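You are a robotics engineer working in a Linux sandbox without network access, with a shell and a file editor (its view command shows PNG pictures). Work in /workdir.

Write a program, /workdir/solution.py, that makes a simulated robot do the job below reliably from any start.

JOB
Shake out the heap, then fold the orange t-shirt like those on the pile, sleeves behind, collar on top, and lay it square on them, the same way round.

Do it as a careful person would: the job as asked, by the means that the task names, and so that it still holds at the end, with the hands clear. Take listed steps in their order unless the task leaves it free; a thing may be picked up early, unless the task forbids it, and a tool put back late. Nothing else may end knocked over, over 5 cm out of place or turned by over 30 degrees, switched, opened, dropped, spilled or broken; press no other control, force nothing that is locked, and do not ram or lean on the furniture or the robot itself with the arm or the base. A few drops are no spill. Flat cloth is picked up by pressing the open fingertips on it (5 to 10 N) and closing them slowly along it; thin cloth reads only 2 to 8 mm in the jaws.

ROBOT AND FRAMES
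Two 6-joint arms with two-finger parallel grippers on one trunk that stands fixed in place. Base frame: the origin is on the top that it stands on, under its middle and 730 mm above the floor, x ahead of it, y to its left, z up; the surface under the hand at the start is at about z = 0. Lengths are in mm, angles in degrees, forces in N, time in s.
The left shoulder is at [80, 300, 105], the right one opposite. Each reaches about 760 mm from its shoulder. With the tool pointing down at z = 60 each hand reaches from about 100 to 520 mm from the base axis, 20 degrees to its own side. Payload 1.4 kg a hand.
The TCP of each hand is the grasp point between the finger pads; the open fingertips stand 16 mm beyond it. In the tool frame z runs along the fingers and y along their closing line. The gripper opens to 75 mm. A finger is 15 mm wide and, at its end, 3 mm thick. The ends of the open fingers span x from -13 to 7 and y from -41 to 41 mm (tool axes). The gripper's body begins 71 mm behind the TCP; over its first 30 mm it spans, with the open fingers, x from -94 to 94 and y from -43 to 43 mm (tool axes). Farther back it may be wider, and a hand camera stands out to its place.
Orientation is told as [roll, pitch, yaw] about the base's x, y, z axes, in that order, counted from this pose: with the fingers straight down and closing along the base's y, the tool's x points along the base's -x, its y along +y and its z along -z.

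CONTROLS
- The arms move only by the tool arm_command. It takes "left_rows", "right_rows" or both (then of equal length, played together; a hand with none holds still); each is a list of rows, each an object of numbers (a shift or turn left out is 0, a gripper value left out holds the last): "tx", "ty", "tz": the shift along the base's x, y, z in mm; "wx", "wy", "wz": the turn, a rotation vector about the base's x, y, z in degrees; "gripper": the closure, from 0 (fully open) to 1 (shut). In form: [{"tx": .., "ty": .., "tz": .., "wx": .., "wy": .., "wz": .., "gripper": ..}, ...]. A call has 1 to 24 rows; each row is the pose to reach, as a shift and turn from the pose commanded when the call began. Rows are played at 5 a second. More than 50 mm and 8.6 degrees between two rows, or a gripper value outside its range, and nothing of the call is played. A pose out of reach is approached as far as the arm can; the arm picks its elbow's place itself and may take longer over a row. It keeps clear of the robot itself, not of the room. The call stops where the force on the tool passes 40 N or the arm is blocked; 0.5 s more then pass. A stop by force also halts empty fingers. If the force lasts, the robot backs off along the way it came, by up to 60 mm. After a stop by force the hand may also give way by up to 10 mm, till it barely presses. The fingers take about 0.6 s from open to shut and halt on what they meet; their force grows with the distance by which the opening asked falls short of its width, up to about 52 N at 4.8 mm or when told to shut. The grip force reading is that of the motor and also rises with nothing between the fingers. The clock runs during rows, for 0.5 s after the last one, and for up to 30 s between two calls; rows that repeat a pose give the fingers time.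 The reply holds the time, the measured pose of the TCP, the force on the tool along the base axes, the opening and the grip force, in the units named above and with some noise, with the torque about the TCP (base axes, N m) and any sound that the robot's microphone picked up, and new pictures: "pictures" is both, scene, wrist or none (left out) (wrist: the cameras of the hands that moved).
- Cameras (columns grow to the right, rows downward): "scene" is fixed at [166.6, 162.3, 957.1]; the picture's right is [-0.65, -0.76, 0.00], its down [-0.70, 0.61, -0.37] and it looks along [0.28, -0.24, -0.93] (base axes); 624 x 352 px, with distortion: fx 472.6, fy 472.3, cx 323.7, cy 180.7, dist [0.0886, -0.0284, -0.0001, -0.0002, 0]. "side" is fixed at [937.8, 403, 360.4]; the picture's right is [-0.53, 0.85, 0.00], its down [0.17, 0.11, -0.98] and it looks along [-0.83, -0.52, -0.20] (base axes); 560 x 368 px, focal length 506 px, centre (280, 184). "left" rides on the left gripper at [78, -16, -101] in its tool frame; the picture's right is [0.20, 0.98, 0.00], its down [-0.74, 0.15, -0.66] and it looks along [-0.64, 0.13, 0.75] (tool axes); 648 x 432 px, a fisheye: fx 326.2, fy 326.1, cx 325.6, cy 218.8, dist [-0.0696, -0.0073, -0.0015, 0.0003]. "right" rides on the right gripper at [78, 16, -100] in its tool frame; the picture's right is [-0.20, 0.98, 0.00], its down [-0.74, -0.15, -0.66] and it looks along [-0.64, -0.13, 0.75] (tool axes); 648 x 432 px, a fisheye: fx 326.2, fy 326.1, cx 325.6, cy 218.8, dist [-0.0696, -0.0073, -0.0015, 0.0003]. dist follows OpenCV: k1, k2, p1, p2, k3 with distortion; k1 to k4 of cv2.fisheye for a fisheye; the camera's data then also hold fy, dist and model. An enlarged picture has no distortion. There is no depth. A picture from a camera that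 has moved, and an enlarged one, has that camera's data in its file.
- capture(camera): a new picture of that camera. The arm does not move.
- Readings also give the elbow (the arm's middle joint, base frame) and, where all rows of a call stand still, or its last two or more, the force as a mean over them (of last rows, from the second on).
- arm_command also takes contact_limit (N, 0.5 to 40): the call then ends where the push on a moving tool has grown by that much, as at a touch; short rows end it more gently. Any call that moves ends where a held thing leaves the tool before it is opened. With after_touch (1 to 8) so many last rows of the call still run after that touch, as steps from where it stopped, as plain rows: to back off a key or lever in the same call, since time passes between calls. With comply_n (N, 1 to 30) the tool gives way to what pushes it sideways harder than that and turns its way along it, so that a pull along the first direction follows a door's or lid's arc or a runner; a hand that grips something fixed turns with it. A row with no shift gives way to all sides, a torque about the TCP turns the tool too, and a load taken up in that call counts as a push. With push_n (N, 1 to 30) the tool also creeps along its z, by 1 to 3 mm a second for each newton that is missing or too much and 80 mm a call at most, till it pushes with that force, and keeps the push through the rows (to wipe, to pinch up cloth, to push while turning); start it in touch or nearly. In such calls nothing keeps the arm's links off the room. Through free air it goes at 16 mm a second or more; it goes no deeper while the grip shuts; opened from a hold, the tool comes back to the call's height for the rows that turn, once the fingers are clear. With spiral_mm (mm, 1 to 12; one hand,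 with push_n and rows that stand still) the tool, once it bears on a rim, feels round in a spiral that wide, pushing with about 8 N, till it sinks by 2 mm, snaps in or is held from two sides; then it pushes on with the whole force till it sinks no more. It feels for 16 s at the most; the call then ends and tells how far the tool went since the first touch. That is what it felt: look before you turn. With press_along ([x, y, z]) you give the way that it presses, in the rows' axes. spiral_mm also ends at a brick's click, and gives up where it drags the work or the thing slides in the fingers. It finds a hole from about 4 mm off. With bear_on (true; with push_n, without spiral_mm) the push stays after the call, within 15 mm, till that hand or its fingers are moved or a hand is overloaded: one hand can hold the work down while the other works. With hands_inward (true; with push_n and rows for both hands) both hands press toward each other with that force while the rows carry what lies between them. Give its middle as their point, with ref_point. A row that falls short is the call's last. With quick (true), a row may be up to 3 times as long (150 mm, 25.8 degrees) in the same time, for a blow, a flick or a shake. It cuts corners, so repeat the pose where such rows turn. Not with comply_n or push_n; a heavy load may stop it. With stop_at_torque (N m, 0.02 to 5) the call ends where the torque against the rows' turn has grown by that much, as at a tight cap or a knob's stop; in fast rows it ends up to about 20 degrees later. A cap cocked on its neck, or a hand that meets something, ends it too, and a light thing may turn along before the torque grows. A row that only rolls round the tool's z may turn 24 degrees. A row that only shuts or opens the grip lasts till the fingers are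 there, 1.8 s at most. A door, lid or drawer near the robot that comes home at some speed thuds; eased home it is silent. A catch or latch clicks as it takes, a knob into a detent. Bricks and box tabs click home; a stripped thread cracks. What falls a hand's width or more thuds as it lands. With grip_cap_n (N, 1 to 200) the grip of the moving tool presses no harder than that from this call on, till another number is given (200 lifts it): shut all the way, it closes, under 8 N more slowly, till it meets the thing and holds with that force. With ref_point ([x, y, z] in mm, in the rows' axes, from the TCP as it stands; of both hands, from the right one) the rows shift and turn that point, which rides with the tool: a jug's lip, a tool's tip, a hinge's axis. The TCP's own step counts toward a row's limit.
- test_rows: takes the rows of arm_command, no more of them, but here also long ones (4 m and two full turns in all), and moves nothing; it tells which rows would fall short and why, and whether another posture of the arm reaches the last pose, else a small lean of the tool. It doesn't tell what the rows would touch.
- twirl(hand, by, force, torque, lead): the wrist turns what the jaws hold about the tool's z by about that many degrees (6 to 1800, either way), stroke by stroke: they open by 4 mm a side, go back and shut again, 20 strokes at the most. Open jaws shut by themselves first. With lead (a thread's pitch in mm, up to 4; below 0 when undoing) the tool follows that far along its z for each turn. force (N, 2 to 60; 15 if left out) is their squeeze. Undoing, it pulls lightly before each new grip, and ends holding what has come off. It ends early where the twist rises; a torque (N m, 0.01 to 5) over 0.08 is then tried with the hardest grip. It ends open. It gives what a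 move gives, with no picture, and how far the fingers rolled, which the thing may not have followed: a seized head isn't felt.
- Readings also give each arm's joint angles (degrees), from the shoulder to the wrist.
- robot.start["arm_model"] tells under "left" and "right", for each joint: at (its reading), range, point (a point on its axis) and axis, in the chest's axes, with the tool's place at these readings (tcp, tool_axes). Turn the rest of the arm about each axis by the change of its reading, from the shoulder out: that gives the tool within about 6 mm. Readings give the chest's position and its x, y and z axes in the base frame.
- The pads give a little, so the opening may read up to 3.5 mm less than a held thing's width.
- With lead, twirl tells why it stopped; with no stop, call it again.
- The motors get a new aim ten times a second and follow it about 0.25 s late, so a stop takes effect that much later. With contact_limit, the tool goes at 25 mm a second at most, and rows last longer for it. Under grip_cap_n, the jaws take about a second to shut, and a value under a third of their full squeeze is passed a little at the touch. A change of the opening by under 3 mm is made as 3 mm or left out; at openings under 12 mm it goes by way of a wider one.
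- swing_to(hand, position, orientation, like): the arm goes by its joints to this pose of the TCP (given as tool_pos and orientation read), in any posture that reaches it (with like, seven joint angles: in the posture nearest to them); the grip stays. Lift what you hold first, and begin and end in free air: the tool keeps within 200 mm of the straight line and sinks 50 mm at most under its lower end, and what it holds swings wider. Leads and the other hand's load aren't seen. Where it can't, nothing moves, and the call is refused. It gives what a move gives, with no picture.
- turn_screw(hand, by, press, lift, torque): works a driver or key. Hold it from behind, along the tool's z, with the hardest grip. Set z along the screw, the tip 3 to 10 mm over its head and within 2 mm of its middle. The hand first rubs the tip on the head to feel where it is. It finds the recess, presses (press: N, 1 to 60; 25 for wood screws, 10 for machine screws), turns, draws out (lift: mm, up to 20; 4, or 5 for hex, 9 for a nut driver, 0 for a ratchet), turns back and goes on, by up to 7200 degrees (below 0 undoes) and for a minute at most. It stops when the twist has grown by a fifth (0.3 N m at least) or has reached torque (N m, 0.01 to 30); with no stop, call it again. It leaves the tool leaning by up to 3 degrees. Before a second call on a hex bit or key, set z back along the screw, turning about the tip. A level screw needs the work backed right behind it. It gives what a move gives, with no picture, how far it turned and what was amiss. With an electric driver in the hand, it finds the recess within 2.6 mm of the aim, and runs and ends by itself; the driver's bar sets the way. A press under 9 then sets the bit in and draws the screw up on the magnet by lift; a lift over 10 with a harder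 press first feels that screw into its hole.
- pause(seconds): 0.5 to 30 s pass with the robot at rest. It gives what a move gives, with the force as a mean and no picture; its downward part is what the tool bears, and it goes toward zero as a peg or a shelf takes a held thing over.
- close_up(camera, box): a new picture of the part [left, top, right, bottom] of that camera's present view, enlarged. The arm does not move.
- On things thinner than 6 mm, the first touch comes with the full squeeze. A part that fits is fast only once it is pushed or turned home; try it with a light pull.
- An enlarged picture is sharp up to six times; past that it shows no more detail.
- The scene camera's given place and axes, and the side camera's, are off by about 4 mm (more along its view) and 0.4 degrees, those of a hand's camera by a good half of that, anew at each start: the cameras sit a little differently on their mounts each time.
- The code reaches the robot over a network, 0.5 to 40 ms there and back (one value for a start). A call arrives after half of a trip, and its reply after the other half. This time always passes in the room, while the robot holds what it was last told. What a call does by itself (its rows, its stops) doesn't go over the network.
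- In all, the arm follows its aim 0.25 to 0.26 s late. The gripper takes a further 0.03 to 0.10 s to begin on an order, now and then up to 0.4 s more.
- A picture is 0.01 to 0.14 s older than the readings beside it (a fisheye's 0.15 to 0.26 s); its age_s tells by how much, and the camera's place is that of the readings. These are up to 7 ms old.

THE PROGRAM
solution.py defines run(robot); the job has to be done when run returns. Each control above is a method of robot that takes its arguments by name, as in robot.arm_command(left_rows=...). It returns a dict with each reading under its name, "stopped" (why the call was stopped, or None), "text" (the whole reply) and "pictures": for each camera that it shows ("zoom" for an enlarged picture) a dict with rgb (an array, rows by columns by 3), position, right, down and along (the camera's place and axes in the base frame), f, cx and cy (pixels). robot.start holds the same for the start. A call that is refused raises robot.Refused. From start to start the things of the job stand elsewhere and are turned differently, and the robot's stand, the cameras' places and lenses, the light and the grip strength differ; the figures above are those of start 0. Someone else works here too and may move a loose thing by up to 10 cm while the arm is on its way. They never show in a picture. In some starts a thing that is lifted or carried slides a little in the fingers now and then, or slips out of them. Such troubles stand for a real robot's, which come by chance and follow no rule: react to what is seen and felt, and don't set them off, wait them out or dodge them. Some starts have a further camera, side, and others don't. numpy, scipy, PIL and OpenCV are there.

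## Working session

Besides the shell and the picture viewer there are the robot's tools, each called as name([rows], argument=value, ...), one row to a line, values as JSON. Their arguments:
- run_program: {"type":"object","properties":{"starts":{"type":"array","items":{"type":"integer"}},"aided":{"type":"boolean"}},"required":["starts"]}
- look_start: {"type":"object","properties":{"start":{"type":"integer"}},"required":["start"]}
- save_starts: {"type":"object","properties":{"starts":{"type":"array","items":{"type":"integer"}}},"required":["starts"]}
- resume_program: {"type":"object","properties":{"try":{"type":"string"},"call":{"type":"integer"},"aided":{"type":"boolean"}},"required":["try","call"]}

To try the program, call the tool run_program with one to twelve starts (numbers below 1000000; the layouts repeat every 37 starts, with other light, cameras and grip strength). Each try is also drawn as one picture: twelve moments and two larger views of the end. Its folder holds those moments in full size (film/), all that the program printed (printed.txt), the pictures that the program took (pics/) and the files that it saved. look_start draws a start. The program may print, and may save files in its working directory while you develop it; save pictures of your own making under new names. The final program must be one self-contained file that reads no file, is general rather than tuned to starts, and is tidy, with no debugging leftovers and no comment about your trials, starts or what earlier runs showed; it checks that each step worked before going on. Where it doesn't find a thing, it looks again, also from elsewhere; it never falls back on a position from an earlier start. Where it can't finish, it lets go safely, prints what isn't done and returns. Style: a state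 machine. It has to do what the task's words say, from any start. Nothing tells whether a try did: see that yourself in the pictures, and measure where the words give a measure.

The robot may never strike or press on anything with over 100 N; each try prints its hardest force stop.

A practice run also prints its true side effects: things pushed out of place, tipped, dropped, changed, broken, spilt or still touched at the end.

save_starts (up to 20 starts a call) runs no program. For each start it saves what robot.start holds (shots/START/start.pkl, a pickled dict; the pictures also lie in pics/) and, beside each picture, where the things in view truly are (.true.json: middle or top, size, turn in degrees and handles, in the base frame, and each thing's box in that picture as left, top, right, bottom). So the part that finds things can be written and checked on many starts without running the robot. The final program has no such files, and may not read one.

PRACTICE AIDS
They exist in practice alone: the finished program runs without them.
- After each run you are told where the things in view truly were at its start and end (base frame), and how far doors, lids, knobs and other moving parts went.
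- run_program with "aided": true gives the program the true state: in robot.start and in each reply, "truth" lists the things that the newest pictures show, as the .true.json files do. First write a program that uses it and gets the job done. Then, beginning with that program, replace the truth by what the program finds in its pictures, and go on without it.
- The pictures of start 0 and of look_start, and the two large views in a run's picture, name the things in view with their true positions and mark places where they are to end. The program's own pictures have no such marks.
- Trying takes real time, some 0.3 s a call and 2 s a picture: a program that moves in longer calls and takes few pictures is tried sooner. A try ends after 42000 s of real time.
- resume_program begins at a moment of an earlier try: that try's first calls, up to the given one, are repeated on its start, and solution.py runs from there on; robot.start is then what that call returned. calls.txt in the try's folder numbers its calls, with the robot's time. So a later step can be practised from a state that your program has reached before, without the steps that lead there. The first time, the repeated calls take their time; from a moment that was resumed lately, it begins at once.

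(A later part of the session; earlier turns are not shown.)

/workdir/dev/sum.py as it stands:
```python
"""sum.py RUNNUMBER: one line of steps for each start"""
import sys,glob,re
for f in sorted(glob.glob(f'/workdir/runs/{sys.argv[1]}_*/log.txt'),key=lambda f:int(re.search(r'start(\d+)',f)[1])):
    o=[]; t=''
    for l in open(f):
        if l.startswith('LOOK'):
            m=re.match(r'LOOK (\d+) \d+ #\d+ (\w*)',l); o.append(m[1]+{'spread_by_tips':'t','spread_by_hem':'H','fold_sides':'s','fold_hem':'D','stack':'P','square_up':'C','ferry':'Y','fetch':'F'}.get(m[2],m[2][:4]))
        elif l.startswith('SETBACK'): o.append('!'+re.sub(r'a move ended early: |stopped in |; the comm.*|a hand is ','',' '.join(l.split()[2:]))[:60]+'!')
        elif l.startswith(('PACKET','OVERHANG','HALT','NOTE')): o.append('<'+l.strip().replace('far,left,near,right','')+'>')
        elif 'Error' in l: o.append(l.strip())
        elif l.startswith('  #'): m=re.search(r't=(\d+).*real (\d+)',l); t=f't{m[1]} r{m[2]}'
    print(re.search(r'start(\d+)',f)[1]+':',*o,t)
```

View /workdir/dev/m.png

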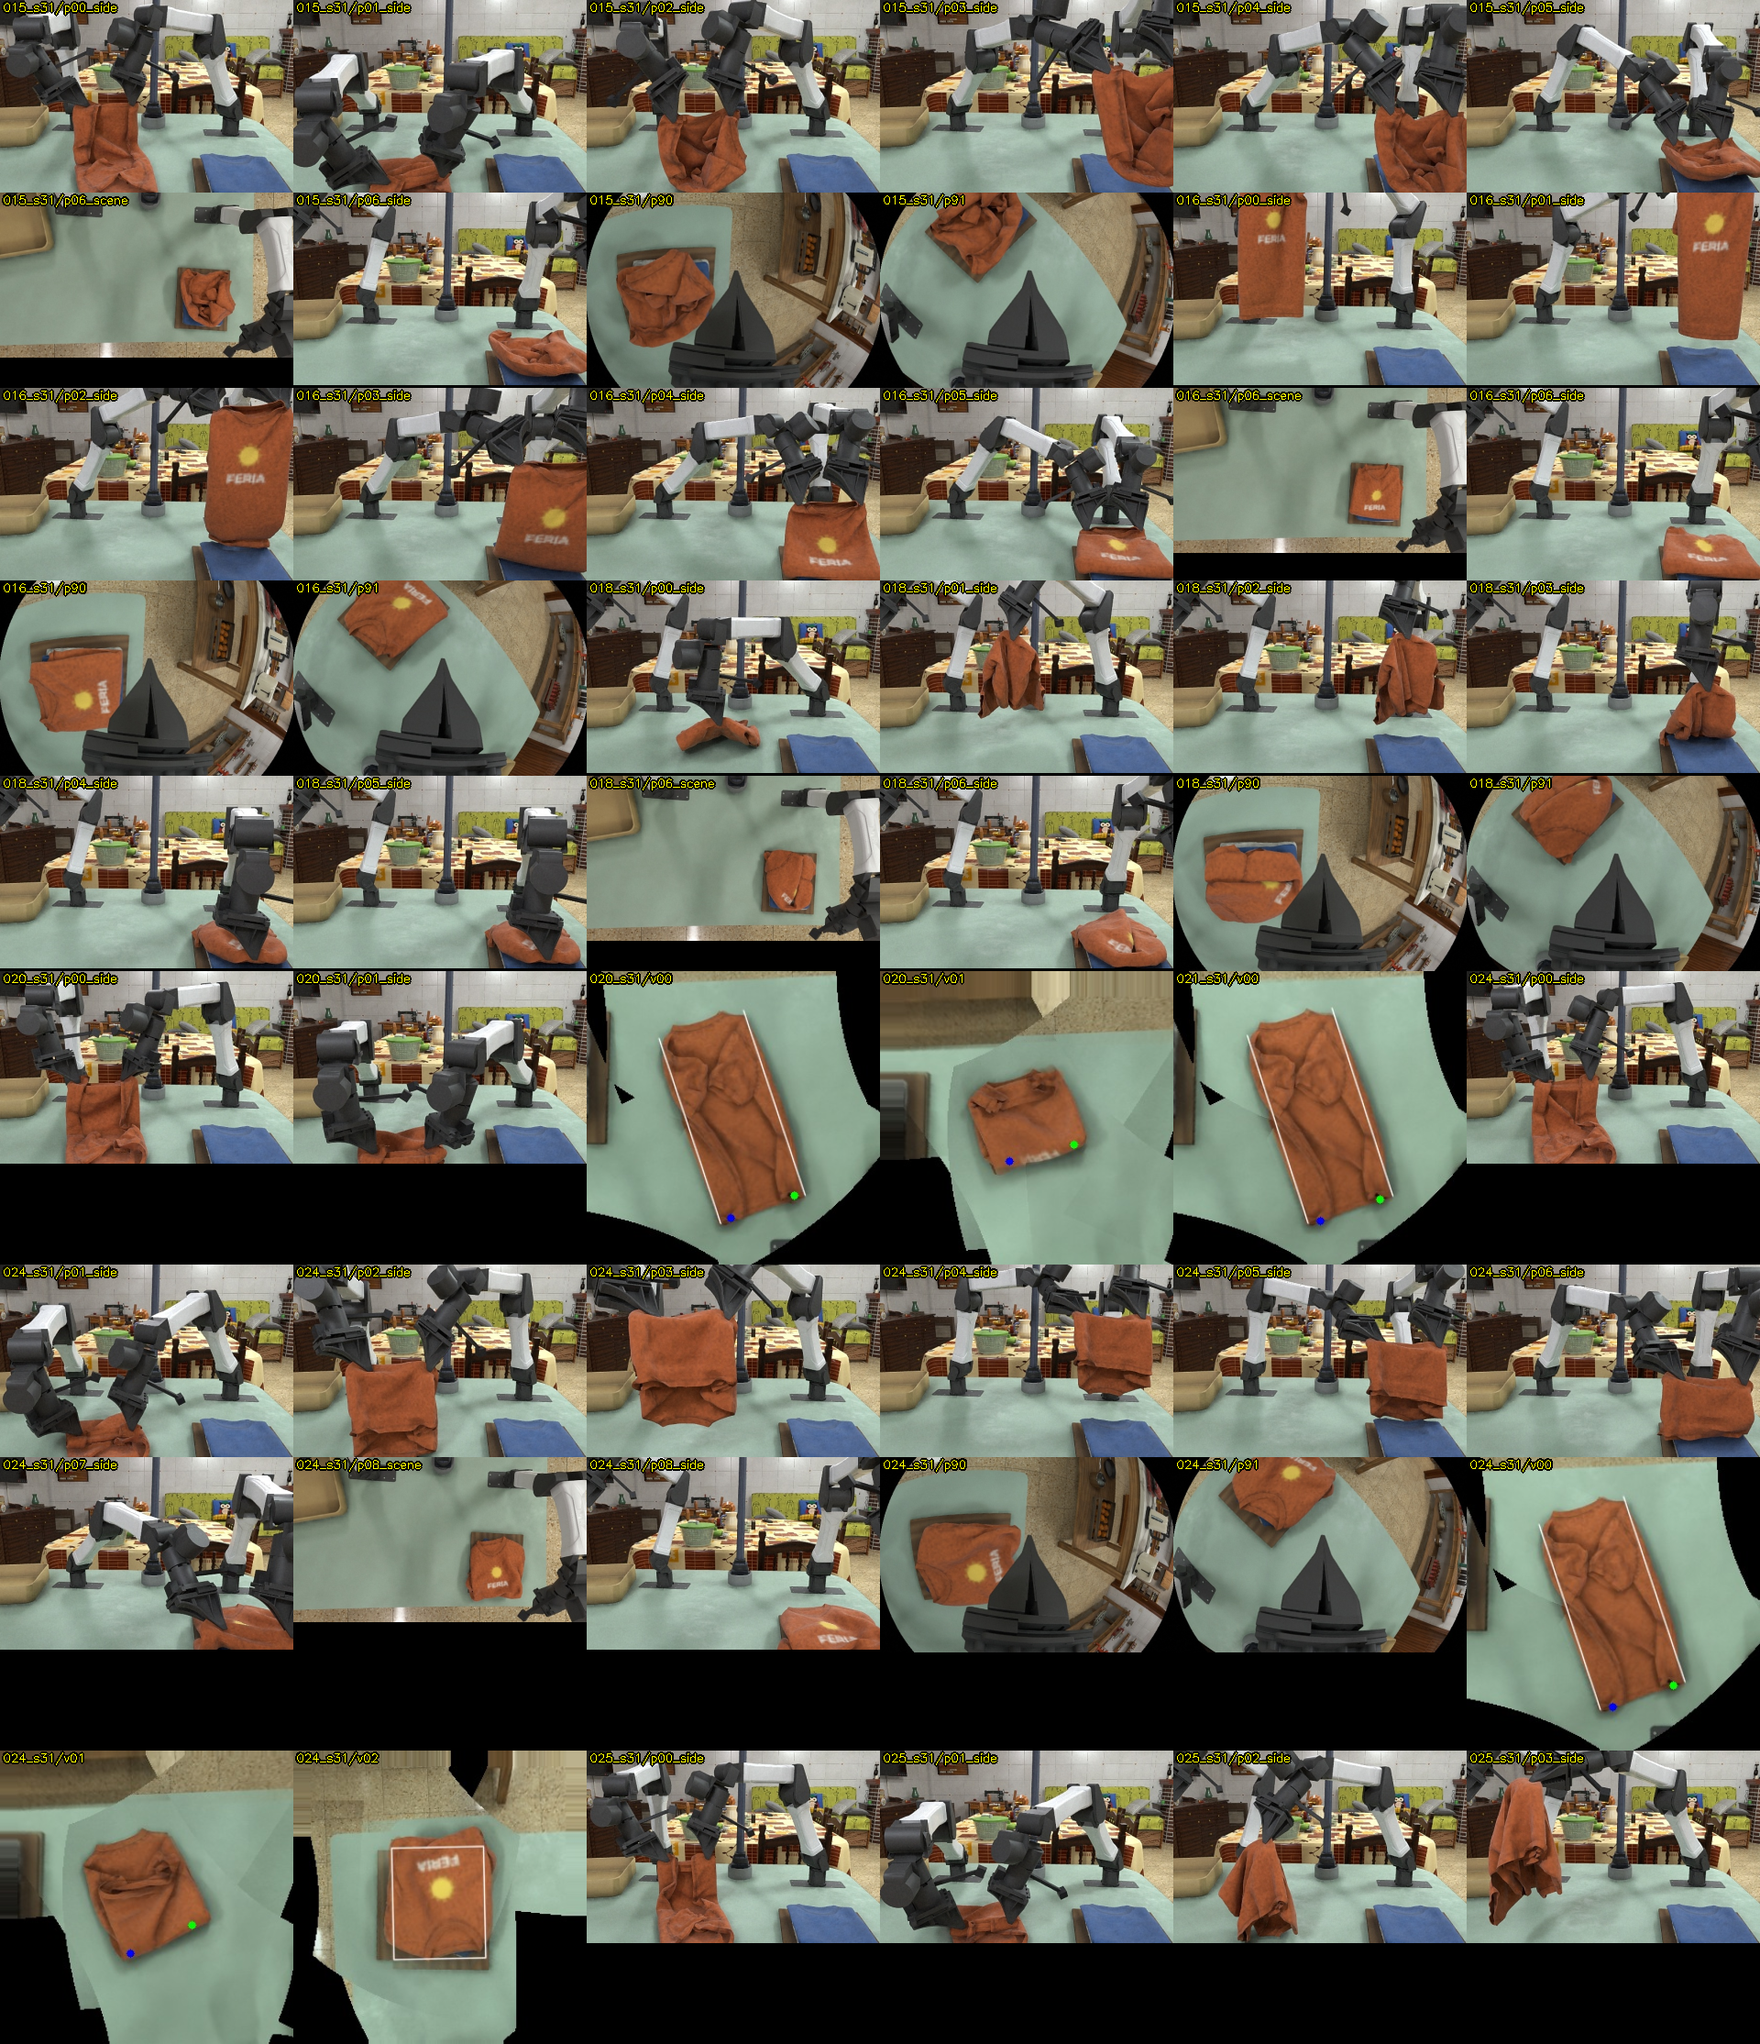

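```bash
cd /workdir && for r in 019 026 030 032 036; do echo == $r; python3 dev/sum.py $r | cut -c1-900; done
```

```text
== 019
0: 0t 1t 2H 3t !out of reach! !out of reach! 4t !out of reach! !out of reach! 5t !out of reach! !out of reach! 6t !out of reach! !out of reach! 7t !out of reach! !out of reach! 8t !out of reach! !out of reach! 9t !out of reach! !out of reach! 10t !out of reach! !out of reach! 11t !out of reach! !out of reach! 12t !out of reach! !out of reach! 13t !out of reach! !out of reach! 14t 15t 16H 17H 18H 19t 20t 21H 22t 23t <HALT time> t761 r4344
1: 0t 1t 2t 3H 4s 5s 6s 7s 8s 9s 10s 11s 12s 13s 14s 15s 16t 17t 18t 19H 20t !row 20 (right hand): the held thing left the tool! !row 20 (right hand): the held thing left the tool! <HALT time> t700 r4272
2: 0t 1t 2t 3H 4H 5H 6H 7t 8t 9H 10t 11t <HALT time> t553 r4248
3: 0t 1t 2t 3t 4t 5H 6H 7s 8s 9s 10s 11s 12s 13s 14s 15s 16s 17s 18P <HALT time> t613 r4232
5: 0t 1t 2t 3H 4H 5H 6s 7s 8s 9s 10s 11t 12t 13t 14H 15H 16H !row 14 (right hand): the held thing left the tool! !row 14 (right hand): the held thing left the tool! 17H <HALT time> t666 r4305
7: 0t !row 24 (left hand): the held thing left the tool! !row 24 (left hand): the held thing left the tool! 1t !out of reach! !out of reach! 2H !row 21 (right hand): the held thing left the tool! !row 21 (right hand): the held thing left the tool! 3t 4t 5t 6H 7H !out of reach! !out of reach! 8H 9s !empty! 10s 11s 12s 13s !empty! 14s !empty! 15s !empty! 16s 17s 18P <OVERHANG  [-17, 43, 6, 31] False> 19chec <OVERHANG  [41, 19, -22, 56] False> 20chec t667 r4097
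8: 0t !out of reach! !out of reach! 1t 2t 3t 4t 5t 6t 7H !empty! !empty! 8H 9H 10H 11H 12H 13t <HALT time> t566 r4228
12: 0t 1t 2t 3H 4H 5s 6s 7s 8s 9s 10P <OVERHANG  [8, 21, -9, 30] False> 11chec <OVERHANG  [11, 35, 0, 15] False> 12chec t499 r3510
14: 0t 1H 2t !out of reach! !out of reach! 3t !out of reach! !out of reach! 4t !row 10 (left hand): the arm was blocked (arm near the other ! !row 10 (left hand): the arm was blocked (arm near the other ! 5t !row 10 (left hand): the arm was blocked (arm near the other ! !row 10 (left hand): the arm was blocked (arm near the other ! 6t !out of reach! !out of reach! 7t !row 10 (left hand): the arm was blocked (arm near the other ! !row 10 (left hand): the arm was blocked (arm near the other ! 8t !out of reach! !out of reach! 9t !out of reach! !out of reach! 10t !out of reach! !out of reach! 11t !row 10 (left hand): the arm was blocked (arm near the other ! !row 10 (left hand): the arm was blocked (arm near the other ! 12t !out of reach! !out of reach! 13t !out of reach! !out of reach! 14t !out of reach! !out of reach! 15t !out of reach! !out of reach! 16t !out of reach! !out of reach! 17t 
20: 0t 1t 2H 3t 4t 5H 6H 7s 8s 9s 10s 11s 12P <OVERHANG  [4, 34, -4, 13] False> 13chec <OVERHANG  [12, 8, -9, 43] False> 14chec t530 r3788
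31: 0t 1t 2H 3H 4s 5s 6s 7s 8s 9P <OVERHANG  [12, 34, 0, 14] False> 10chec <OVERHANG  [4, 29, -11, 26] False> 11chec t454 r3090
33: 0t !row 7 (left hand): the held thing left the tool! !row 7 (left hand): the held thing left the tool! 1t 2t 3H 4H 5s !empty! 6s !empty! 7s !empty! 8s 9s 10s 11s 12s 13s 14s 15s 16s 17t 18t 19t 20t <HALT time> t695 r4244
== 026
0: 0t 1t 2t 3t 4t 5H 6s 7s 8s 9s 10D <PACKET [361, -210] 17.6 [219, 179] fill 0.88> 11P <HALT time> t484 r4818
2: 0t 1t 2t 3H 4H 5s 6s 7s 8s 9D <PACKET [358, -180] 9.7 [215, 177] fill 0.90> 10P <OVERHANG  [17, -4, -13, 9] med [14, -8, -24, -3] collar 18 2.6 False ([[-11, -55, 58], [-53, 56, 55], [6, 61, 75], [-15, -53, 69]], [-86, 12], 94.0)> <HALT checked> 11chec t443 r4288
7: 0t 1t 2t 3t 4H 5H 6H 7t 8t 9t <HALT time> t504 r4773
8: 0t 1t 2t 3t 4t 5t 6H 7H 8H 9s <HALT time> t458 r4535
9: 0t 1t 2t 3s 4s 5s 6s 7D <PACKET [312, -66] 84.8 [204, 164] fill 0.95> 8P <OVERHANG  [4, -11, -18, -16] med [-6, -11, -25, -25] collar 2 4.5 False ([[-49, -29, 61], [-59, 41, 64], [-6, -49, 78], [19, 57, 58]], [-90, 3], 102.0)> <HALT checked> 9chec t398 r4060
10: 0t 1t 2t 3t 4H 5H 6s 7s 8s 9s 10D <PACKET [376, -286] 13.4 [214, 172] fill 0.89> 11P <HALT time> t464 r4600
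12: 0t 1t 2t 3t 4t 5t 6H 7H 8t 9t <HALT time> t488 r4747
16: 0t !out of reach! !out of reach! 1t 2t 3t 4H 5H 6t 7H 8H <HALT time> t450 r4611
18: 0t 1t 2t 3H 4H 5t 6t 7H !empty! !empty! !empty! 8H <HALT time> t451 r4796
22: 0t 1t 2t 3H 4H 5t 6H 7H 8t 9H <HALT time> t421 r4730
28: 0t 1H 2H 3s 4s 5s 6s 7t 8t 9t 10t <HALT time> t461 r4521
35: 0t 1t 2t 3H 4t 5t 6H 7H 8t <HALT time> t438 r4774
== 030
11: t88 r100
13: t87 r101
15: t81 r92
17: t85 r97
19: t89 r100
21: t81 r97
23: t83 r99
24: t86 r100
26: t89 r100
27: t87 r96
29: t86 r98
30: t82 r94
== 032
0: 0t 1H 2H 3H 4H 5H 6t 7H 8H 9s 10s 11s 12s 13D <PACKET [356, -247] 28.3 [222, 193] fill 0.92> 14P !out of reach! <PACKET [358, -250] 29.0 [223, 197] fill 0.92> 15P <OVERHANG  [19, 26, 6, -3] b [3, 1, 9, 3] skew 1 fill 0.85 collar 7 3.6 flaw 1.04 True 94.0> 16C <OVERHANG  [19, 19, 5, 8] b [4, 1, 11, 3] skew 2 fill 0.86 collar -17 2.7 flaw 1.09 True 92.0> 17C <OVERHANG  [13, 18, 10, 5] b [1, 2, 6, 3] skew 0 fill 0.87 collar -11 3.5 flaw 0.94 True 93.0> 18shak 19t 20t 21t 22t 23H 24H 25H 26s 27s 28s 29s 30D <PACKET [301, -218] 17.2 [247, 203] fill 0.82> 31P <OVERHANG  [17, 10, 20, 16] b [3, 20, 8, 3] skew 7 fill 0.78 collar -30 5.0 flaw 1.49 True 98.0> 32C <OVERHANG  [15, 11, 19, 14] b [4, 13, 10, 3] skew 5 fill 0.83 collar 11 3.8 flaw 1.35 True 97.0> 33C <OVERHANG  [16, 10, 18, 14] b [5, 8, 9, 8] skew 1 fill 0.83 collar 26 3.3 flaw 1.37 True 100.0> 34C <OVERHANG  [16, 9, 20, 14] b [7, 7,
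4: 0t 1t 2t 3t 4t 5t 6t 7surv 8H 9H 10H 11H 12t 13t 14t 15t 16t 17t 18t 19H 20H 21H 22H 23H <HALT time> t1149 r7700
6: 0t 1H 2H 3H 4s 5s 6s 7s 8D <PACKET [399, -195] 22.6 [204, 195] fill 0.88> 9P <PACKET [551, -126] 207.4 [216, 193] fill 0.89> 10Y <OVERHANG  [16, 3, -18, 21] b [11, 5, 11, 18] skew 2 fill 0.58 collar -40 4.4 flaw 2.09 True 105.0> 11C <OVERHANG  [17, -13, -45, 18] b [3, 11, 7, 13] skew 7 fill 0.70 collar -0 4.3 flaw 1.79 False 106.0> 12shak 13F 14t 15t 16t 17H 18H 19H 20s 21s 22s 23s 24D !empty! 25D <PACKET [377, -209] 28.4 [205, 187] fill 0.92> 26P <PACKET [519, -140] 199.6 [226, 188] fill 0.91> 27Y <OVERHANG  [9, -2, 14, 12] b [6, 25, 5, 5] skew 5 fill 0.68 collar -23 2.1 flaw 1.60 True 105.0> 28C <OVERHANG  [14, 8, 16, -2] b [2, 18, 3, 12] skew 3 fill 0.68 collar -19 5.3 flaw 1.59 True 101.0> 29C <OVERHANG  [14, 8, 14, 11] b [3, 22, 3, 4] skew 7 fill 0.70 collar -21 4.7 flaw 1.52 True 102.0> 30C <OVERHANG  [4, 10, 13, 10] b [5, 24, 5, 2] skew -1 fill 0.75 collar -23 3.1 flaw 1.33 Tru
7: 0t 1t 2t 3t 4H 5s 6s 7s 8s 9D <PACKET [322, -272] 2.6 [197, 207] fill 0.86> 10t 11t 12t 13t 14H 15s 16s 17s 18s 19s 20s 21t 22t 23H 24s 25s 26s 27s 28s 29s 30t 31t 32H 33s 34s 35s 36s <HALT time> t1105 r7625
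11: 0t !out of reach! !out of reach! 1t 2t 3t 4H 5s 6s 7s 8s 9D <PACKET [341, -241] 6.7 [216, 186] fill 0.92> 10P <OVERHANG  [21, 4, 5, 23] b [3, 6, 13, 2] skew 7 fill 0.81 collar -30 1.9 flaw 1.21 True 95.0> 11C <OVERHANG  [9, 8, 19, 17] b [1, 10, 14, 1] skew 5 fill 0.82 collar -32 3.2 flaw 1.28 True 93.0> 12C <OVERHANG  [9, 8, 21, 13] b [2, 4, 9, 2] skew 5 fill 0.85 collar -6 3.5 flaw 1.18 True 98.0> 13C <OVERHANG  [13, 12, 12, 13] b [0, 3, 10, 2] skew 3 fill 0.87 collar -5 2.7 flaw 1.02 True 96.0> 14shak 15t 16t 17t 18t 19H 20H !out of reach! !out of reach! 21H 22t 23H 24s !empty! 25s 26s 27s 28s 29D !out of reach! 30D !out of reach! 31D !out of reach! 32t 33t !row 17 (left hand): the force on the tool passed its limit a! !row 17 (left hand): the force on the tool passed its limit a! 34t 35s 36s 37s 38s 39s 40D <PACKET [338, -163] 23.3 [213, 196] fill 0.92> 41P <HALT time> t1222 r7692
13: 0t 1H 2s !empty! 3s 4s 5s 6s 7D <PACKET [395, -176] 32.3 [189, 196] fill 0.80> 8t 9t 10t 11t 12H 13H 14H 15s 16s 17s 18s 19D <PACKET [369, -173] 27.4 [175, 189] fill 0.89> 20t 21t 22t 23H 24H 25s 26s 27s 28s 29D <PACKET [336, -199] 24.3 [201, 194] fill 0.85> 30P <OVERHANG  [32, 8, -30, 24] b [10, 4, 8, 8] skew 8 fill 0.76 collar -34 1.9 flaw 1.37 True 103.0> 31C <OVERHANG  [16, 11, 18, 18] b [25, 3, 11, 3] skew 7 fill 0.79 collar -33 4.5 flaw 1.41 True 97.0> 32C <OVERHANG  [20, 10, 3, 15] b [14, 2, 9, 1] skew 4 fill 0.83 collar -29 5.5 flaw 1.16 True 92.0> 33C <OVERHANG  [14, 11, 17, 14] b [25, 3, 9, 1] skew 5 fill 0.82 collar -25 4.6 flaw 1.37 True 94.0> 34C <OVERHANG  [20, 11, -1, 14] b [13, 2, 8, 2] skew 2 fill 0.83 collar -9 6.2 flaw 1.00 True 94.0> 35C <OVERHANG  [13, 10, 18, 15] b [19, 2, 10, 1] skew 4 fill 0.83 collar -20 4.3 flaw 1.25 True 94.0> 36C <HALT time> t1081 r7678
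15: 0t 1H 2H 3t 4H 5s 6s 7s 8s 9D !empty! !row 11 (left hand): the force on the tool passed its limit a! 10t !empty! !empty! 11t !out of reach! !out of reach! 12t 13t 14t 15t 16H 17H !row 9 (right hand): the force on the tool passed its limit a! !row 9 (right hand): the force on the tool passed its limit a! 18t 19t 20t 21t 22H 23s 24t 25t 26H 27H 28H 29H 30H 31s 32s <HALT time> t1066 r7665
18: 0t 1t 2H 3H 4H 5H 6t 7t 8H 9H 10H 11H 12s 13s 14s 15s 16D <PACKET [350, -190] 20.4 [196, 190] fill 0.91> 17t 18t 19t 20H 21H !out of reach! !out of reach! 22H 23t 24t 25t 26H 27t 28t 29H 30H <HALT time> t1015 r7635
22: 0t !out of reach! !out of reach! 1t 2t 3t 4H 5H 6s 7s 8s 9s 10s 11t 12t 13H 14s 15s 16s 17s 18s 19D <PACKET [350, -310] 8.6 [211, 193] fill 0.88> 20P <OVERHANG  [2, 37, -7, -2] b [2, 5, 6, 8] skew -2 fill 0.82 collar -4 5.5 flaw 1.47 True 111.0> 21C <OVERHANG  [19, 28, -11, 16] b [4, 8, 8, 2] skew 2 fill 0.81 collar -24 2.2 flaw 1.74 True 99.0> 22C <OVERHANG  [12, 26, 8, 11] b [4, 5, 8, 4] skew 2 fill 0.83 collar -18 2.3 flaw 1.45 True 100.0> 23shak 24t !out of reach! !out of reach! 25t 26t 27t 28t 29H 30H 31H !out of reach! !out of reach! 32H 33H !out of reach! !out of reach! !out of reach! 34H <HALT time> t1076 r7635
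25: 0t 1t 2H 3H 4H 5t 6t 7H 8H 9H 10s 11s 12s 13s 14D <PACKET [316, 147] -20.8 [217, 197] fill 0.85> 15P <PACKET [448, 101] 155.5 [237, 191] fill 0.86> 16Y <OVERHANG  [13, 19, 25, -23] b [1, 51, 2, 3] skew 14 fill 0.67 collar -36 6.8 flaw 2.84 True 108.0> 17C !out of reach! !out of reach! !out of reach! !out of reach! <OVERHANG  [40, 50, -22, -15] b [10, 18, 9, 14] skew 0 fill 0.66 collar 21 3.2 flaw 2.00 True 109.0> 18C <OVERHANG  [38, 51, -17, 8] b [10, 17, 10, 3] skew -2 fill 0.71 collar -29 2.4 flaw 2.37 False 107.0> 19shak 20F 21t 22t 23t 24H 25H 26H 27H !out of reach! !out of reach! 28H !out of reach! !out of reach! 29H !out of reach! !out of reach! 30t 31t <HALT time> t1066 r7719
32: 0t 1t 2t 3H 4H 5s 6s 7s 8s 9D <PACKET [274, 93] 26.6 [218, 198] fill 0.91> 10P <PACKET [419, 172] 209.6 [237, 242] fill 0.85> 11t 12t 13t 14t 15H 16H 17t 18H 19H 20t 21t 22H 23H 24H 25s 26s 27s 28s 29D <HALT time> t1003 r7646
35: 0t 1t 2H 3s !empty! 4s 5s 6s 7s 8t 9t 10t 11H 12H !out of reach! 13H 14s 15s 16s 17s 18D <PACKET [338, -220] 14.8 [202, 188] fill 0.93> 19P <OVERHANG  [-8, -2, 18, -6] b [2, 4, 6, 2] skew 1 fill 0.91 collar -13 3.3 flaw 0.73 True 97.0> 20C <OVERHANG  [14, 7, -6, -2] b [2, 8, 8, 2] skew -1 fill 0.87 collar -14 1.9 flaw 0.64 True 94.0> 21C <OVERHANG  [7, 6, 11, 0] b [2, 6, 9, 1] skew 1 fill 0.86 collar -12 2.6 flaw 0.72 True 92.0> 22C <OVERHANG  [9, 18, 3, -3] b [1, 12, 8, 2] skew -2 fill 0.83 collar -6 2.3 flaw 0.85 True 89.0> 23C <OVERHANG  [9, 4, 3, 5] b [2, 2, 11, 1] skew 0 fill 0.88 collar -23 2.6 flaw 0.90 True 94.0> 24C <OVERHANG  [4, 4, 9, 9] b [2, 1, 9, 3] skew 2 fill 0.88 collar -22 2.9 flaw 0.88 True 93.0> 25C <OVERHANG  [4, 7, 11, 4] b [2, 2, 7, 2] skew 0 fill 0.90 collar -6 2.3 flaw 0.62 True 93.0> 26C t777 r5511
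== 036
0: 
1: 
2: 
3: 
5: 
7: 
8: 
9: 
10: 
11: 
12: 
13: 
```

```bash
cd /workdir && cp -r dev/src dev/src_v6 && cat dev/t6.py dev/t26.py dev/t27.py dev/k1.py dev/fake.py; grep -E "STATE|BODY|PILE|PINCH" runs/037_start10/log.txt | head -30
```

```text
exec(open('/workdir/dev/ld.py').read())
def survey_of(s): return sorted(glob.glob(f'/workdir/runs/0[1-9]*_start{s}/survey.pkl'))[-1].split('/')[-2]
def pile_of(run): b=pickle.load(open(f'/workdir/runs/{run}/survey.pkl','rb'))['truth']['folded blue t-shirt']; return Frame(np.array(b['centre'][:2]),wrap(b['yaw']-88.7))
def one(s):
    r=survey_of(s); H=hands_of(r); pile=pile_of(r); t0=time.time()
    l=next(find_lanes(H.table,275.,FLAT_SHAPE)); f=Frame(l.end-35*heading(l.bearing),l.bearing); B=fake_body(f); c=lambda p:p and int(cost_of(p)); P=fake_packet(f)
    st=c(plan_turn_over(H,P,pile,PILE_TOP)); t1=time.time(); so=None if st else plan_stopover(H,P,pile); t1=time.time()-t1
    tugs=[]
    for d in ([20,0],[0,20],[-20,0],[0,-20]):
        k=Stacked(fake_sight(pile.place(FOLDED.points[:60]-d)),pile); p=plan_tug(H,k); tugs.append(p and ''.join(h[0] for h in p))
    print(s,R0(l.end),int(l.bearing),int(l.run),[c(plan_tuck(H,B,B.outermost(s,*k))) for s in(1,-1) for k in((42,50),(225,999))],c(plan_double(H,B)),st,so and (R0(so[1].origin),int(so[1].bearing),brief(plan_ferry(H,replace(P,frame=so[1]),pile)),int(t1)),tugs,'inland',int(H.table.grid.sample(H.table.inland,B.sight.outline).min()),'clear',int(H.table.grid.sample(H.table.clearance,B.sight.outline).min()),flush=True)
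if __name__=='__main__':
    import multiprocessing as mp
    with mp.Pool(2) as p: p.map(one,[int(a) for a in sys.argv[1:]] or range(37),1)
__name__='x'; exec(open('/workdir/dev/t6.py').read())
for s in map(int,sys.argv[1:]):
    H=hands_of(survey_of(s)); l=next(find_lanes(H.table,283.,FLAT_SHAPE)); print(s,R0(l.end),l.bearing)
    for du,db in ((-15,0),(-35,0),(-50,0),(-35,8),(-35,-8)):
        f=Frame(l.end+du*heading(l.bearing),l.bearing+db); B=fake_body(f); p=plan_double(H,B)
        print('   ',du,db,p and int(norm(p['left'].stroke.way[0]-p['right'].stroke.way[0])),p and sorted(brief(p)))
"""dry run of a resume experiment on a saved look: t27.py RUN LOOK"""
import sys,os; sys.path.insert(0,'/workdir/dev'); from fake import *
os.chdir('/tmp/w'); exec(compile(open('/workdir/solution.py').read(),'/workdir/solution.py','exec'))
RUN=sys.argv[1]; D=pickle.load(open(f'/workdir/runs/{RUN}/look{int(sys.argv[2]):02d}.pkl','rb'))
f=Painter(globals(),int(RUN.split('start')[1]),[([[-450,900],[750,900],[750,-900],[-450,-900]],(140,168,146)),(D['outline'],(170,90,55))]); f.errors=D['errors']; f.start['time_s']=5.
def zoom(*a): pass
run(f); print("".join(l[:200] for l in open("log.txt") if not l.startswith(("  #","LOOK"))))

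def zoom(robot, xy, half=95):
    P = robot.capture(camera='scene')['pictures']['scene']; d = at_height(xy, 30.) - P['position']; u, v = np.array([d @ P['right'], d @ P['down']]) / (d @ P['along']) * P['f'] + [P['cx'], P['cy']]
    u = int(np.clip(u, half, 623 - half)); v = int(np.clip(v, half, 351 - half))
    cv2.imwrite('p%02d_z.jpg' % NSNAP[0], robot.close_up(camera='scene', box=[u - half, v - half, u + half, v + half])['pictures']['zoom']['rgb'][..., ::-1]); NSNAP[0] += 1
def slide(robot, j, p, inset=6., across=0., low=22., high=30., **manner):
    H = j.hands; b = p.frame.bearing - 180; a0 = p.frame.place([165 + inset, 0]); e = j.pile.bearing - 360
    K = dense([[*a0, b], [*a0 + [45, -15], -35], [465, -330, -85], [440, -490, -130], [*j.pile.place([-230, 0]), e], [*j.pile.place([104 - inset - 165, 0]), e]], 5)
    hitch = K[:, :2] + 165 * heading(K[:, 2]); u = j.pile.local(hitch)[:, 0]
    z = np.where(np.arange(len(K)) > 12, np.interp(u, [-200, -130], [low, PILE_TOP + high]), low); z[0] = 3; z[-1] = PILE_TOP + 16
    plan = H.plan({'right': Stroke(at_height(hitch, z), K[:, 2] + across, 5., **manner)}); H.pinch(plan); a = 3
    for c in (8, 13, 18, 22, 25, len(K) + 2):
        H.advance(plan, slice(a, c), GENTLE); H.check_hold(plan); a = c; zoom(robot, (K[c - 3, :2] + hitch[c - 3]) / 2)
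    H.let_go(plan)
def main(robot):
    if robot.start['time_s'] < 1: return Job(robot).run()
    j = job_of(robot, (125, -533, 173)); f = Frame(np.array([551., -126.]), 207.4); j.around = f.ahead(110).place(CORNERS * FOLDED_HALF)
    p = trace_packet(j.look(10.), f)
    slide(robot, j, p, opening=46., wipe=at_height(15 * heading(j.pile.bearing), 4.))
    inspect_pile(j.eyes, j.pile); zoom(robot, j.pile.origin)
"""kinematic stand-in for the robot (no cloth), to catch errors before a real run"""
import pickle, numpy as np
from scipy.spatial.transform import Rotation
class Fake:
    class Refused(Exception): pass
    def __init__(s, S, start=0):
        s.S=S; s.start=pickle.load(open(f'/workdir/shots/{start}/start.pkl','rb')); s.r=dict(s.start); s.cmd={h:S['read_pose'](s.start,h) for h in S['HANDS']}
        import json,glob
        s.start['truth']=json.load(open(glob.glob(f'/workdir/shots/{start}/pics/*scene.true.json')[0]))['things']
        for f in glob.glob(f'/workdir/runs/010_start{start}/survey.pkl'): s.start['truth']=list(pickle.load(open(f,'rb'))['truth'].values())
    def arm_command(s, quick=False, pictures=None, **kw):
        S=s.S; r=dict(s.r); r['stopped']=None; r['text']=''
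        for h in S['HANDS']:
            rows=kw.get(h+'_rows')
            if not rows: continue
            p0,a0=s.cmd[h]; pl,al=p0,a0
            for w in rows:
                p=p0+[w['tx'],w['ty'],w['tz']]; a=Rotation.from_rotvec([w['wx'],w['wy'],w['wz']],degrees=True).as_matrix()@a0
                assert np.linalg.norm(p-pl)<150 and np.degrees(Rotation.from_matrix(a@al.T).magnitude())<25.8 and 0<=w['gripper']<=1
                q=S['NOMINAL'][h].joints(p,a); assert not np.isnan(q).any(),(h,p); pl,al=p,a
            s.cmd[h]=p,a; r[h+'_tool_pos']=p.tolist(); r[h+'_orientation']=Rotation.from_matrix(a@S['FINGERS_DOWN']).as_euler('xyz',degrees=True).tolist()
            r[h+'_joint angles']=np.insert(q,2,0).tolist(); r[h+'_width']=max(5,75*(1-w['gripper'])); n=len(rows)
        r['time_s']=s.r['time_s']+0.5+0.2*n; s.r=r; return r
    def capture(s,camera): return s.r
    def test_rows(s,**kw): return {'text':''}
import cv2
class Painter(Fake):
    """renders a flat picture of the table for the hand cameras"""
    def __init__(s,S,start,polys):
        super().__init__(S,start); s.g=S['Grid']([[-700,-1000],[1000,1000]],0,2.); s.polys=polys; s.cams={h:S['Camera'](s.start,h) for h in S['HANDS']}
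        s.rays={h:c.rays(np.moveaxis(np.indices((432,648))[::-1],0,-1).astype(float)) for h,c in s.cams.items()}
    def capture(s,camera):
        S=s.S; im=np.zeros(s.g.shape+(3,),'u1'); im[:]=(180,160,120)
        for p,c in s.polys+[([[24,y-100],[96,y-100],[96,y+100],[24,y+100]],(50,50,55)) for y in(300,-300)]: im[s.g.fill(np.array(p,float))]=c
        o,a=s.cams[camera].place(S['Arm'](camera,getattr(s,'errors',{}).get(camera,np.zeros(15))),S['read_joints'](s.r,camera)); w=s.rays[camera]@a.T; P=o+w*(o[2]/np.maximum(-w[...,2:],1e-3))
        rgb=cv2.remap(im,s.g.cells(P).astype('f4'),None,1)
        b=[t for t in s.start['truth'] if 'blue' in t['name']][0]; F=S['Frame'](np.array(b['centre'][:2]),b['yaw']-90)
        rgb[s.g.sample(s.g.fill(F.place(S['FOLDED'].points[:60])),o+w*((o[2]-39)/np.maximum(-w[...,2:],1e-3)))]=(60,90,140)
        return dict(s.r,pictures={camera:dict(rgb=rgb)})
PILE [517, 102] 3.4 ('truth at', [3, -1], -0.4)
STATE survey -> SHAKE_OUT call 78 t 81 real 106 cpu 3.9
PINCH [('r', (0, 0, 0), (0, -10, 0), 5.0), ('l', (0, -40, 0), (0, -10, 0), 8.4)]
BODY [483, -180] -150 len 272 k 6.3 [151, 157, 159, 161, 159, 159, 166] [152, 152, 153, 154, 155, 154, 186]
PINCH [('l', (0, -10, 0), (0, -20, -15), 8.3), ('r', (0, 0, 0), (0, -20, 0), 5.6)]
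BODY [227, -393] 23 len 418 k 4.7 [155, 151, 151, 150, 147, 220, 185] [156, 156, 154, 153, 178, 189, 144]
STATE shake_out -> FOLD_SIDES call 123 t 165 real 752 cpu 1.8
BODY [227, -393] 24 len 417 k 4.7 [155, 151, 150, 149, 146, 216, 186] [157, 156, 154, 154, 180, 191, 145]
PINCH [('r', (-30, 10, 0), (-30, 0, 0), 2.5)]
BODY [226, -397] 23 len 406 k 3.8 [75, 78, 77, 75, 163, 189, 150] [149, 149, 149, 149, 173, 194, 151]
PINCH [('r', (15, 0, 0), (15, 0, 0), 0.5)]
BODY [225, -401] 24 len 412 k 2.9 [77, 78, 77, 76, 147, 195, 157] [76, 80, 80, 90, 162, 161, 125]
PINCH [('r', (-15, 0, 0), (-15, -10, 0), 0.8)]
BODY [226, -401] 23 len 411 k 3.1 [76, 78, 78, 78, 81, 80, 80] [77, 80, 78, 90, 162, 160, 125]
PINCH [('r', (0, -20, 0), (0, 0, 0), 1.2)]
BODY [226, -401] 23 len 406 k 2.3 [76, 79, 77, 79, 81, 82, 81] [77, 80, 80, 80, 79, 85, 94]
STATE fold_sides -> FOLD_HEM call 170 t 253 real 1216 cpu 0.3
BODY [226, -401] 23 len 406 k 2.4 [76, 79, 77, 79, 82, 82, 82] [77, 80, 80, 80, 79, 85, 93]
PINCH [('r', (-45, -20, 0), (-45, 20, 30), 8.0), ('l', (-30, -50, -15), (-15, -50, 30), 20.9)]
STATE fold_hem -> STACK call 175 t 272 real 1378 cpu 1.2
PILE [517, 102] 4.3 ('truth at', [3, -1], -1.3)
PINCH [('r', (15, 10, 0), (15, 20, 30), 6.7), ('l', (0, -40, 0), (0, -10, 15), 7.8)]
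STATE stack -> SQUARE_UP call 196 t 311 real 1735 cpu 1.7
PINCH [('l', (-15, 20, 0), (-15, 30, 0), 3.5)]
PINCH [('l', (15, 20, 0), (15, 20, 0), 2.7), ('r', (0, 0, 0), (0, 0, 0), 0.7)]
PINCH [('l', (-15, 20, 0), (-15, 30, 0), 3.9), ('r', (-15, 10, 0), (-15, 10, 0), 1.2)]
PINCH [('l', (0, 0, 0), (0, 0, 0), 0.4), ('r', (-15, 10, 0), (-15, 10, 0), 1.2)]
PINCH [('r', (-30, -50, 0), (-30, -40, -15), 11.0), ('l', (0, -30, 0), (0, -30, 0), 3.8)]
PINCH [('l', (0, 0, 0), (0, 0, 0), 0.1), ('r', (15, 10, 0), (15, 10, 0), 1.2)]
PINCH [('l', (0, -30, 0), (0, -30, 0), 3.8), ('r', (-15, -50, 0), (-15, -40, -15), 10.5)]
```

```bash
cd /workdir && for s in 1 2 5 8 9 10 22 23; do echo "== $s"; grep -A9 -E "LOOK .* (fold_hem|stack)" runs/037_start$s/log.txt | grep -E "LOOK|PINCH|  #" | head -12| cut -c1-200; done | head -70; ls runs/037_start*/p00_side.jpg
```

```text
== 1
LOOK 8 8 #198 fold_hem  call 198 area 72180 {'own_corners': [[197, -314, 17], [213, -294, 8], [491, -244, 20], [491, -183, 18]], 'neck': [580, -172, 2], 'top_z': 42, 'lies_open': 0.51}
PINCH [('r', (-30, 10, 0), (-30, 30, 30), 7.5), ('l', (-30, -50, -15), (-30, -30, 45), 16.9)]
  #199 t=323.3 (+3.7, 10 rows, real 1769) l [420, -13, 213] F[-2, 2, -2] w45.2 r [212, -398, 132] F[0, 1, -1] w45.2  
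  #200 t=328.2 (+4.9, 22 rows, real 1799) l [178, -243, 16] F[0, 1, 8] w2.0 r [200, -369, 19] F[1, -2, 5] w2.6  
  #201 t=329.1 (+0.9, 2 rows, real 1810) l [177, -242, 19] F[0, 1, 0] w2.0 r [202, -368, 20] F[-2, 0, 0] w2.6  
  #202 t=333.9 (+4.8, 21 rows, real 1861) l [522, -105, 36] F[-2, 2, 0] w1.7 r [564, -236, 51] F[-5, 0, -2] w2.3  
  #203 t=337.1 (+3.2, 12 rows, real 1887) l [541, -100, 129] F[-2, 1, -1] w25.8 r [581, -231, 139] F[-5, 0, -1] w26.4  
  #204 t=340.2 (+3.1, 13 rows, real 1889) l [180, 505, 342] F[0, 0, 1] w0.0 r [504, -157, 256] F[2, 0, 1] w0.0  
  #206 t=343.2 (+3.0, 11 rows, real 1892) l [180, 506, 342] F[1, 0, 1] w0.0 r [410, -293, 237] F[0, 0, 0] w0.0  
LOOK 9 9 #211 stack  call 211 area 36388 {'own_corners': [[570, -170, 5], [517, -151, 22], [486, -249, 11], [483, -192, 16]], 'neck': [575, -174, 2], 'top_z': 43, 'lies_open': 0.27}
  #212 t=352.4 (+2.9, 11 rows, real 1900) l [360, 208, 294] F[0, 2, -1] w0.0 r [179, -505, 343] F[0, 0, 1] w0.0  
  #214 t=355.0 (+2.6, 10 rows, real 1903) l [464, 147, 232] F[2, 0, 0] w0.0 r [179, -505, 343] F[0, 0, 1] w0.0  
== 2
LOOK 12 12 #253 fold_hem  call 253 area 65724 {'own_corners': [[197, -306, 8], [183, -250, 11], [463, -257, 8], [432, -301, 34]], 'neck': [578, -218, 2], 'top_z': 36, 'lies_open': 0.47}
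PINCH [('r', (-15, -10, 15), (-15, -30, -30), 8.6), ('l', (-15, -40, 0), (-15, -40, 45), 12.9)]
  #254 t=441.2 (+4.0, 11 rows, real 2763) l [361, -62, 202] F[-2, 2, -1] w44.5 r [228, -346, 170] F[0, 1, -1] w45.1  
  #255 t=446.1 (+4.9, 22 rows, real 2803) l [168, -213, 29] F[0, 2, 8] w2.8 r [197, -344, 21] F[1, 0, 8] w2.3  
  #256 t=447.0 (+0.9, 1 rows, real 2816) l [167, -213, 34] F[1, -4, 1] w2.8 r [196, -345, 22] F[0, 0, 5] w2.3  
  #257 t=451.3 (+4.3, 19 rows, real 2861) l [510, -155, 56] F[-4, 3, -2] w2.6 r [534, -292, 51] F[-5, 0, -2] w2.2  
  #258 t=454.5 (+3.2, 10 rows, real 2898) l [530, -148, 146] F[1, -1, 0] w26.6 r [551, -288, 138] F[0, -1, 0] w26.2  
  #259 t=457.8 (+3.3, 14 rows, real 2901) l [179, 502, 344] F[0, 1, 1] w0.0 r [503, -157, 258] F[1, 0, 0] w0.0  
  #261 t=460.7 (+2.9, 11 rows, real 2903) l [179, 502, 344] F[1, 0, 0] w0.0 r [412, -292, 238] F[0, 0, 0] w0.0  
LOOK 13 13 #266 stack  call 266 area 32916 {'own_corners': [[536, -244, 42], [540, -189, 19], [460, -257, 5], [439, -296, 25]], 'neck': [574, -215, 2], 'top_z': 50, 'lies_open': 0.25}
  #267 t=469.1 (+2.3, 8 rows, real 2910) l [546, 197, 298] F[0, 0, 0] w0.0 r [176, -506, 343] F[0, 0, 0] w0.0  
  #269 t=470.8 (+1.7, 6 rows, real 2912) l [335, 314, 243] F[0, 0, 0] w0.0 r [176, -506, 343] F[0, -1, 2] w0.0  
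== 5
LOOK 8 8 #201 fold_hem  call 201 area 73956 {'own_corners': [[226, -298, 18], [220, -276, 4], [501, -169, 15], [466, -193, 24]], 'neck': [593, -141, 2], 'top_z': 38, 'lies_open': 0.53}
PINCH [('r', (-30, -10, 0), (-30, -20, -45), 10.0), ('l', (-15, -40, -15), (-15, -40, 30), 12.7)]
  #202 t=315.8 (+4.1, 11 rows, real 1650) l [376, -83, 193] F[-1, 0, 0] w45.5 r [264, -366, 163] F[2, -1, 2] w45.1  
  #203 t=320.5 (+4.7, 21 rows, real 1694) l [183, -239, 25] F[1, 1, 8] w1.6 r [224, -358, 18] F[-1, 0, 9] w0.0  
  #204 t=321.5 (+1.0, 2 rows, real 1706) l [181, -236, 29] F[1, -3, 0] w1.6 r [226, -358, 19] F[-2, 0, 2] w0.0  
  #205 t=323.1 (+1.6, 3 rows, real 1723) l [179, -237, 27] F[1, -2, 0] w1.6 r [230, -357, 19] F[-1, 0, 0] w0.0  
  #206 t=328.7 (+5.6, 23 rows, real 1744) l [180, 502, 341] F[1, -1, -2] w39.6 r [175, -503, 338] F[1, 1, -2] w40.0  
  #207 t=330.8 (+2.1, 8 rows, real 1746) l [180, 502, 341] F[0, 1, 2] w0.0 r [502, -157, 256] F[-3, -1, -2] w0.0  
  #209 t=333.6 (+2.8, 11 rows, real 1748) l [180, 502, 341] F[1, 1, 0] w0.0 r [341, -152, 236] F[1, 2, 1] w0.0  
LOOK 9 9 #214 fold_hem  call 214 area 74552 {'own_corners': [[228, -297, 17], [215, -276, 5], [497, -170, 14], [463, -195, 24]], 'neck': [588, -139, 2], 'top_z': 38, 'lies_open': 0.53}
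PINCH [('r', (30, 30, 0), (0, 10, 45), 11.4), ('l', (-15, -40, -15), (-15, -40, 30), 13.4)]
  #215 t=347.3 (+6.8, 24 rows, real 1777) l [184, -238, 28] F[0, 3, 6] w44.5 r [238, -361, 44] F[2, 2, 20] w44.1  
== 8
LOOK 10 10 #224 fold_hem  call 224 area 65948 {'own_corners': [[193, -317, 10], [185, -224, 38], [441, -302, 10], [459, -260, 24]], 'neck': [567, -251, 4], 'top_z': 51, 'lies_open': 0.46}
PINCH [('l', (0, -40, -15), (0, -60, 15), 15.9), ('r', (15, 20, 0), (15, 0, 30), 6.4)]
  #225 t=383.6 (+7.3, 24 rows, real 2254) l [173, -228, 37] F[-1, 3, 7] w38.1 r [183, -355, 18] F[1, 0, 3] w37.5  
  #226 t=385.1 (+1.5, 5 rows, real 2282) l [175, -232, 37] F[1, 1, 8] w5.4 r [184, -353, 20] F[1, 0, 6] w8.1  
  #227 t=386.3 (+1.2, 1 rows, real 2311) l [176, -232, 42] F[0, 1, 2] w5.1 r [184, -352, 22] F[0, -1, 3] w3.6  
  #228 t=390.2 (+3.9, 17 rows, real 2397) l [487, -195, 60] F[-3, 1, 0] w5.1 r [502, -323, 53] F[-4, 1, -2] w3.6  
  #229 t=393.1 (+2.9, 9 rows, real 2440) l [503, -192, 152] F[3, -2, 1] w29.1 r [516, -321, 142] F[-2, 1, -2] w27.6  
  #230 t=396.5 (+3.4, 14 rows, real 2443) l [180, 504, 344] F[0, 0, 0] w0.0 r [503, -156, 257] F[1, 0, 0] w0.0  
  #232 t=399.2 (+2.7, 11 rows, real 2445) l [180, 504, 344] F[0, 0, 0] w0.0 r [410, -291, 238] F[1, 1, 0] w0.0  
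LOOK 11 11 #237 stack  call 237 area 34984 {'own_corners': [[517, -289, 30], [518, -201, 20], [436, -302, 8], [454, -259, 14]], 'neck': [564, -253, 3], 'top_z': 52, 'lies_open': 0.26}
  #238 t=408.6 (+3.2, 13 rows, real 2453) l [400, 145, 271] F[0, 0, 0] w0.0 r [178, -502, 343] F[0, 0, 1] w0.0  
  #240 t=411.4 (+2.8, 11 rows, real 2456) l [398, 81, 211] F[1, -1, 1] w0.0 r [178, -502, 343] F[0, 0, 1] w0.0  
== 9
LOOK 7 7 #184 fold_hem  call 184 area 67740 {'own_corners': [[134, -19, 10], [155, 32, 24], [374, -170, 15], [456, -128, 13]], 'neck': [516, -163, 2], 'top_z': 44, 'lies_open': 0.48}
PINCH [('l', (0, 30, 15), (0, 30, -45), 13.7), ('r', (-30, -10, 15), (-30, -20, -15), 8.4)]
  #185 t=298.6 (+7.4, 24 rows, real 1670) l [170, 64, 14] F[1, 1, 6] w9.4 r [106, -64, 20] F[0, -1, 10] w9.0  
  #186 t=299.8 (+1.2, 1 rows, real 1688) l [170, 64, 13] F[2, 1, 7] w2.5 r [106, -64, 20] F[0, -2, 10] w2.9  
  #187 t=300.5 (+0.7, 1 rows, real 1700) l [168, 64, 16] F[2, -2, 1] w2.5 r [105, -62, 21] F[0, -2, 3] w2.9  
  #188 t=305.9 (+5.4, 24 rows, real 1759) l [483, -79, 78] F[-5, 3, -1] w2.5 r [428, -202, 83] F[-1, 0, 0] w2.9  
  #189 t=306.8 (+0.9, 2 rows, real 1771) l [497, -87, 45] F[-4, 3, 0] w2.5 r [446, -210, 49] F[-4, 0, -1] w2.9  
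  #190 t=309.8 (+3.0, 11 rows, real 1799) l [516, -93, 137] F[-2, 2, 0] w26.6 r [460, -221, 132] F[3, 0, 1] w27.0  
  #191 t=312.2 (+2.4, 9 rows, real 1800) l [364, -48, 272] F[1, -1, 1] w0.0 r [180, -504, 341] F[-1, 0, 2] w0.0  
LOOK 8 8 #197 stack  call 197 area 32704 {'own_corners': [[484, -157, 14], [511, -123, 23], [370, -169, 10], [451, -124, 13]], 'neck': [512, -160, 3], 'top_z': 59, 'lies_open': 0.25}
  #198 t=321.8 (+2.9, 11 rows, real 1809) l [284, 325, 279] F[0, 1, -1] w0.0 r [227, -505, 335] F[0, 0, 1] w0.0  
  #199 t=323.1 (+1.3, 4 rows, real 1810) l [284, 278, 267] F[1, -1, 1] w0.0 r [178, -505, 342] F[1, 0, 2] w0.0  
== 10
LOOK 6 6 #170 fold_hem  call 170 area 66664 {'own_corners': [[268, -392, 8], [247, -390, 3], [514, -317, 18], [486, -311, 29]], 'neck': [615, -228, 2], 'top_z': 49, 'lies_open': 0.49}
PINCH [('r', (-45, -20, 0), (-45, 20, 30), 8.0), ('l', (-30, -50, -15), (-15, -50, 30), 20.9)]
  #171 t=257.5 (+4.5, 13 rows, real 1220) l [275, -292, 172] F[-1, 3, 0] w44.7 r [269, -473, 146] F[1, -2, 1] w45.5  
  #172 t=262.7 (+5.2, 23 rows, real 1270) l [201, -340, 35] F[-1, 5, 6] w2.1 r [248, -466, 23] F[0, 1, 6] w3.1  
runs/037_start1/p00_side.jpg
runs/037_start10/p00_side.jpg
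runs/037_start2/p00_side.jpg
runs/037_start22/p00_side.jpg
runs/037_start23/p00_side.jpg
runs/037_start3/p00_side.jpg
runs/037_start30/p00_side.jpg
runs/037_start5/p00_side.jpg
runs/037_start8/p00_side.jpg
runs/037_start9/p00_side.jpg
```

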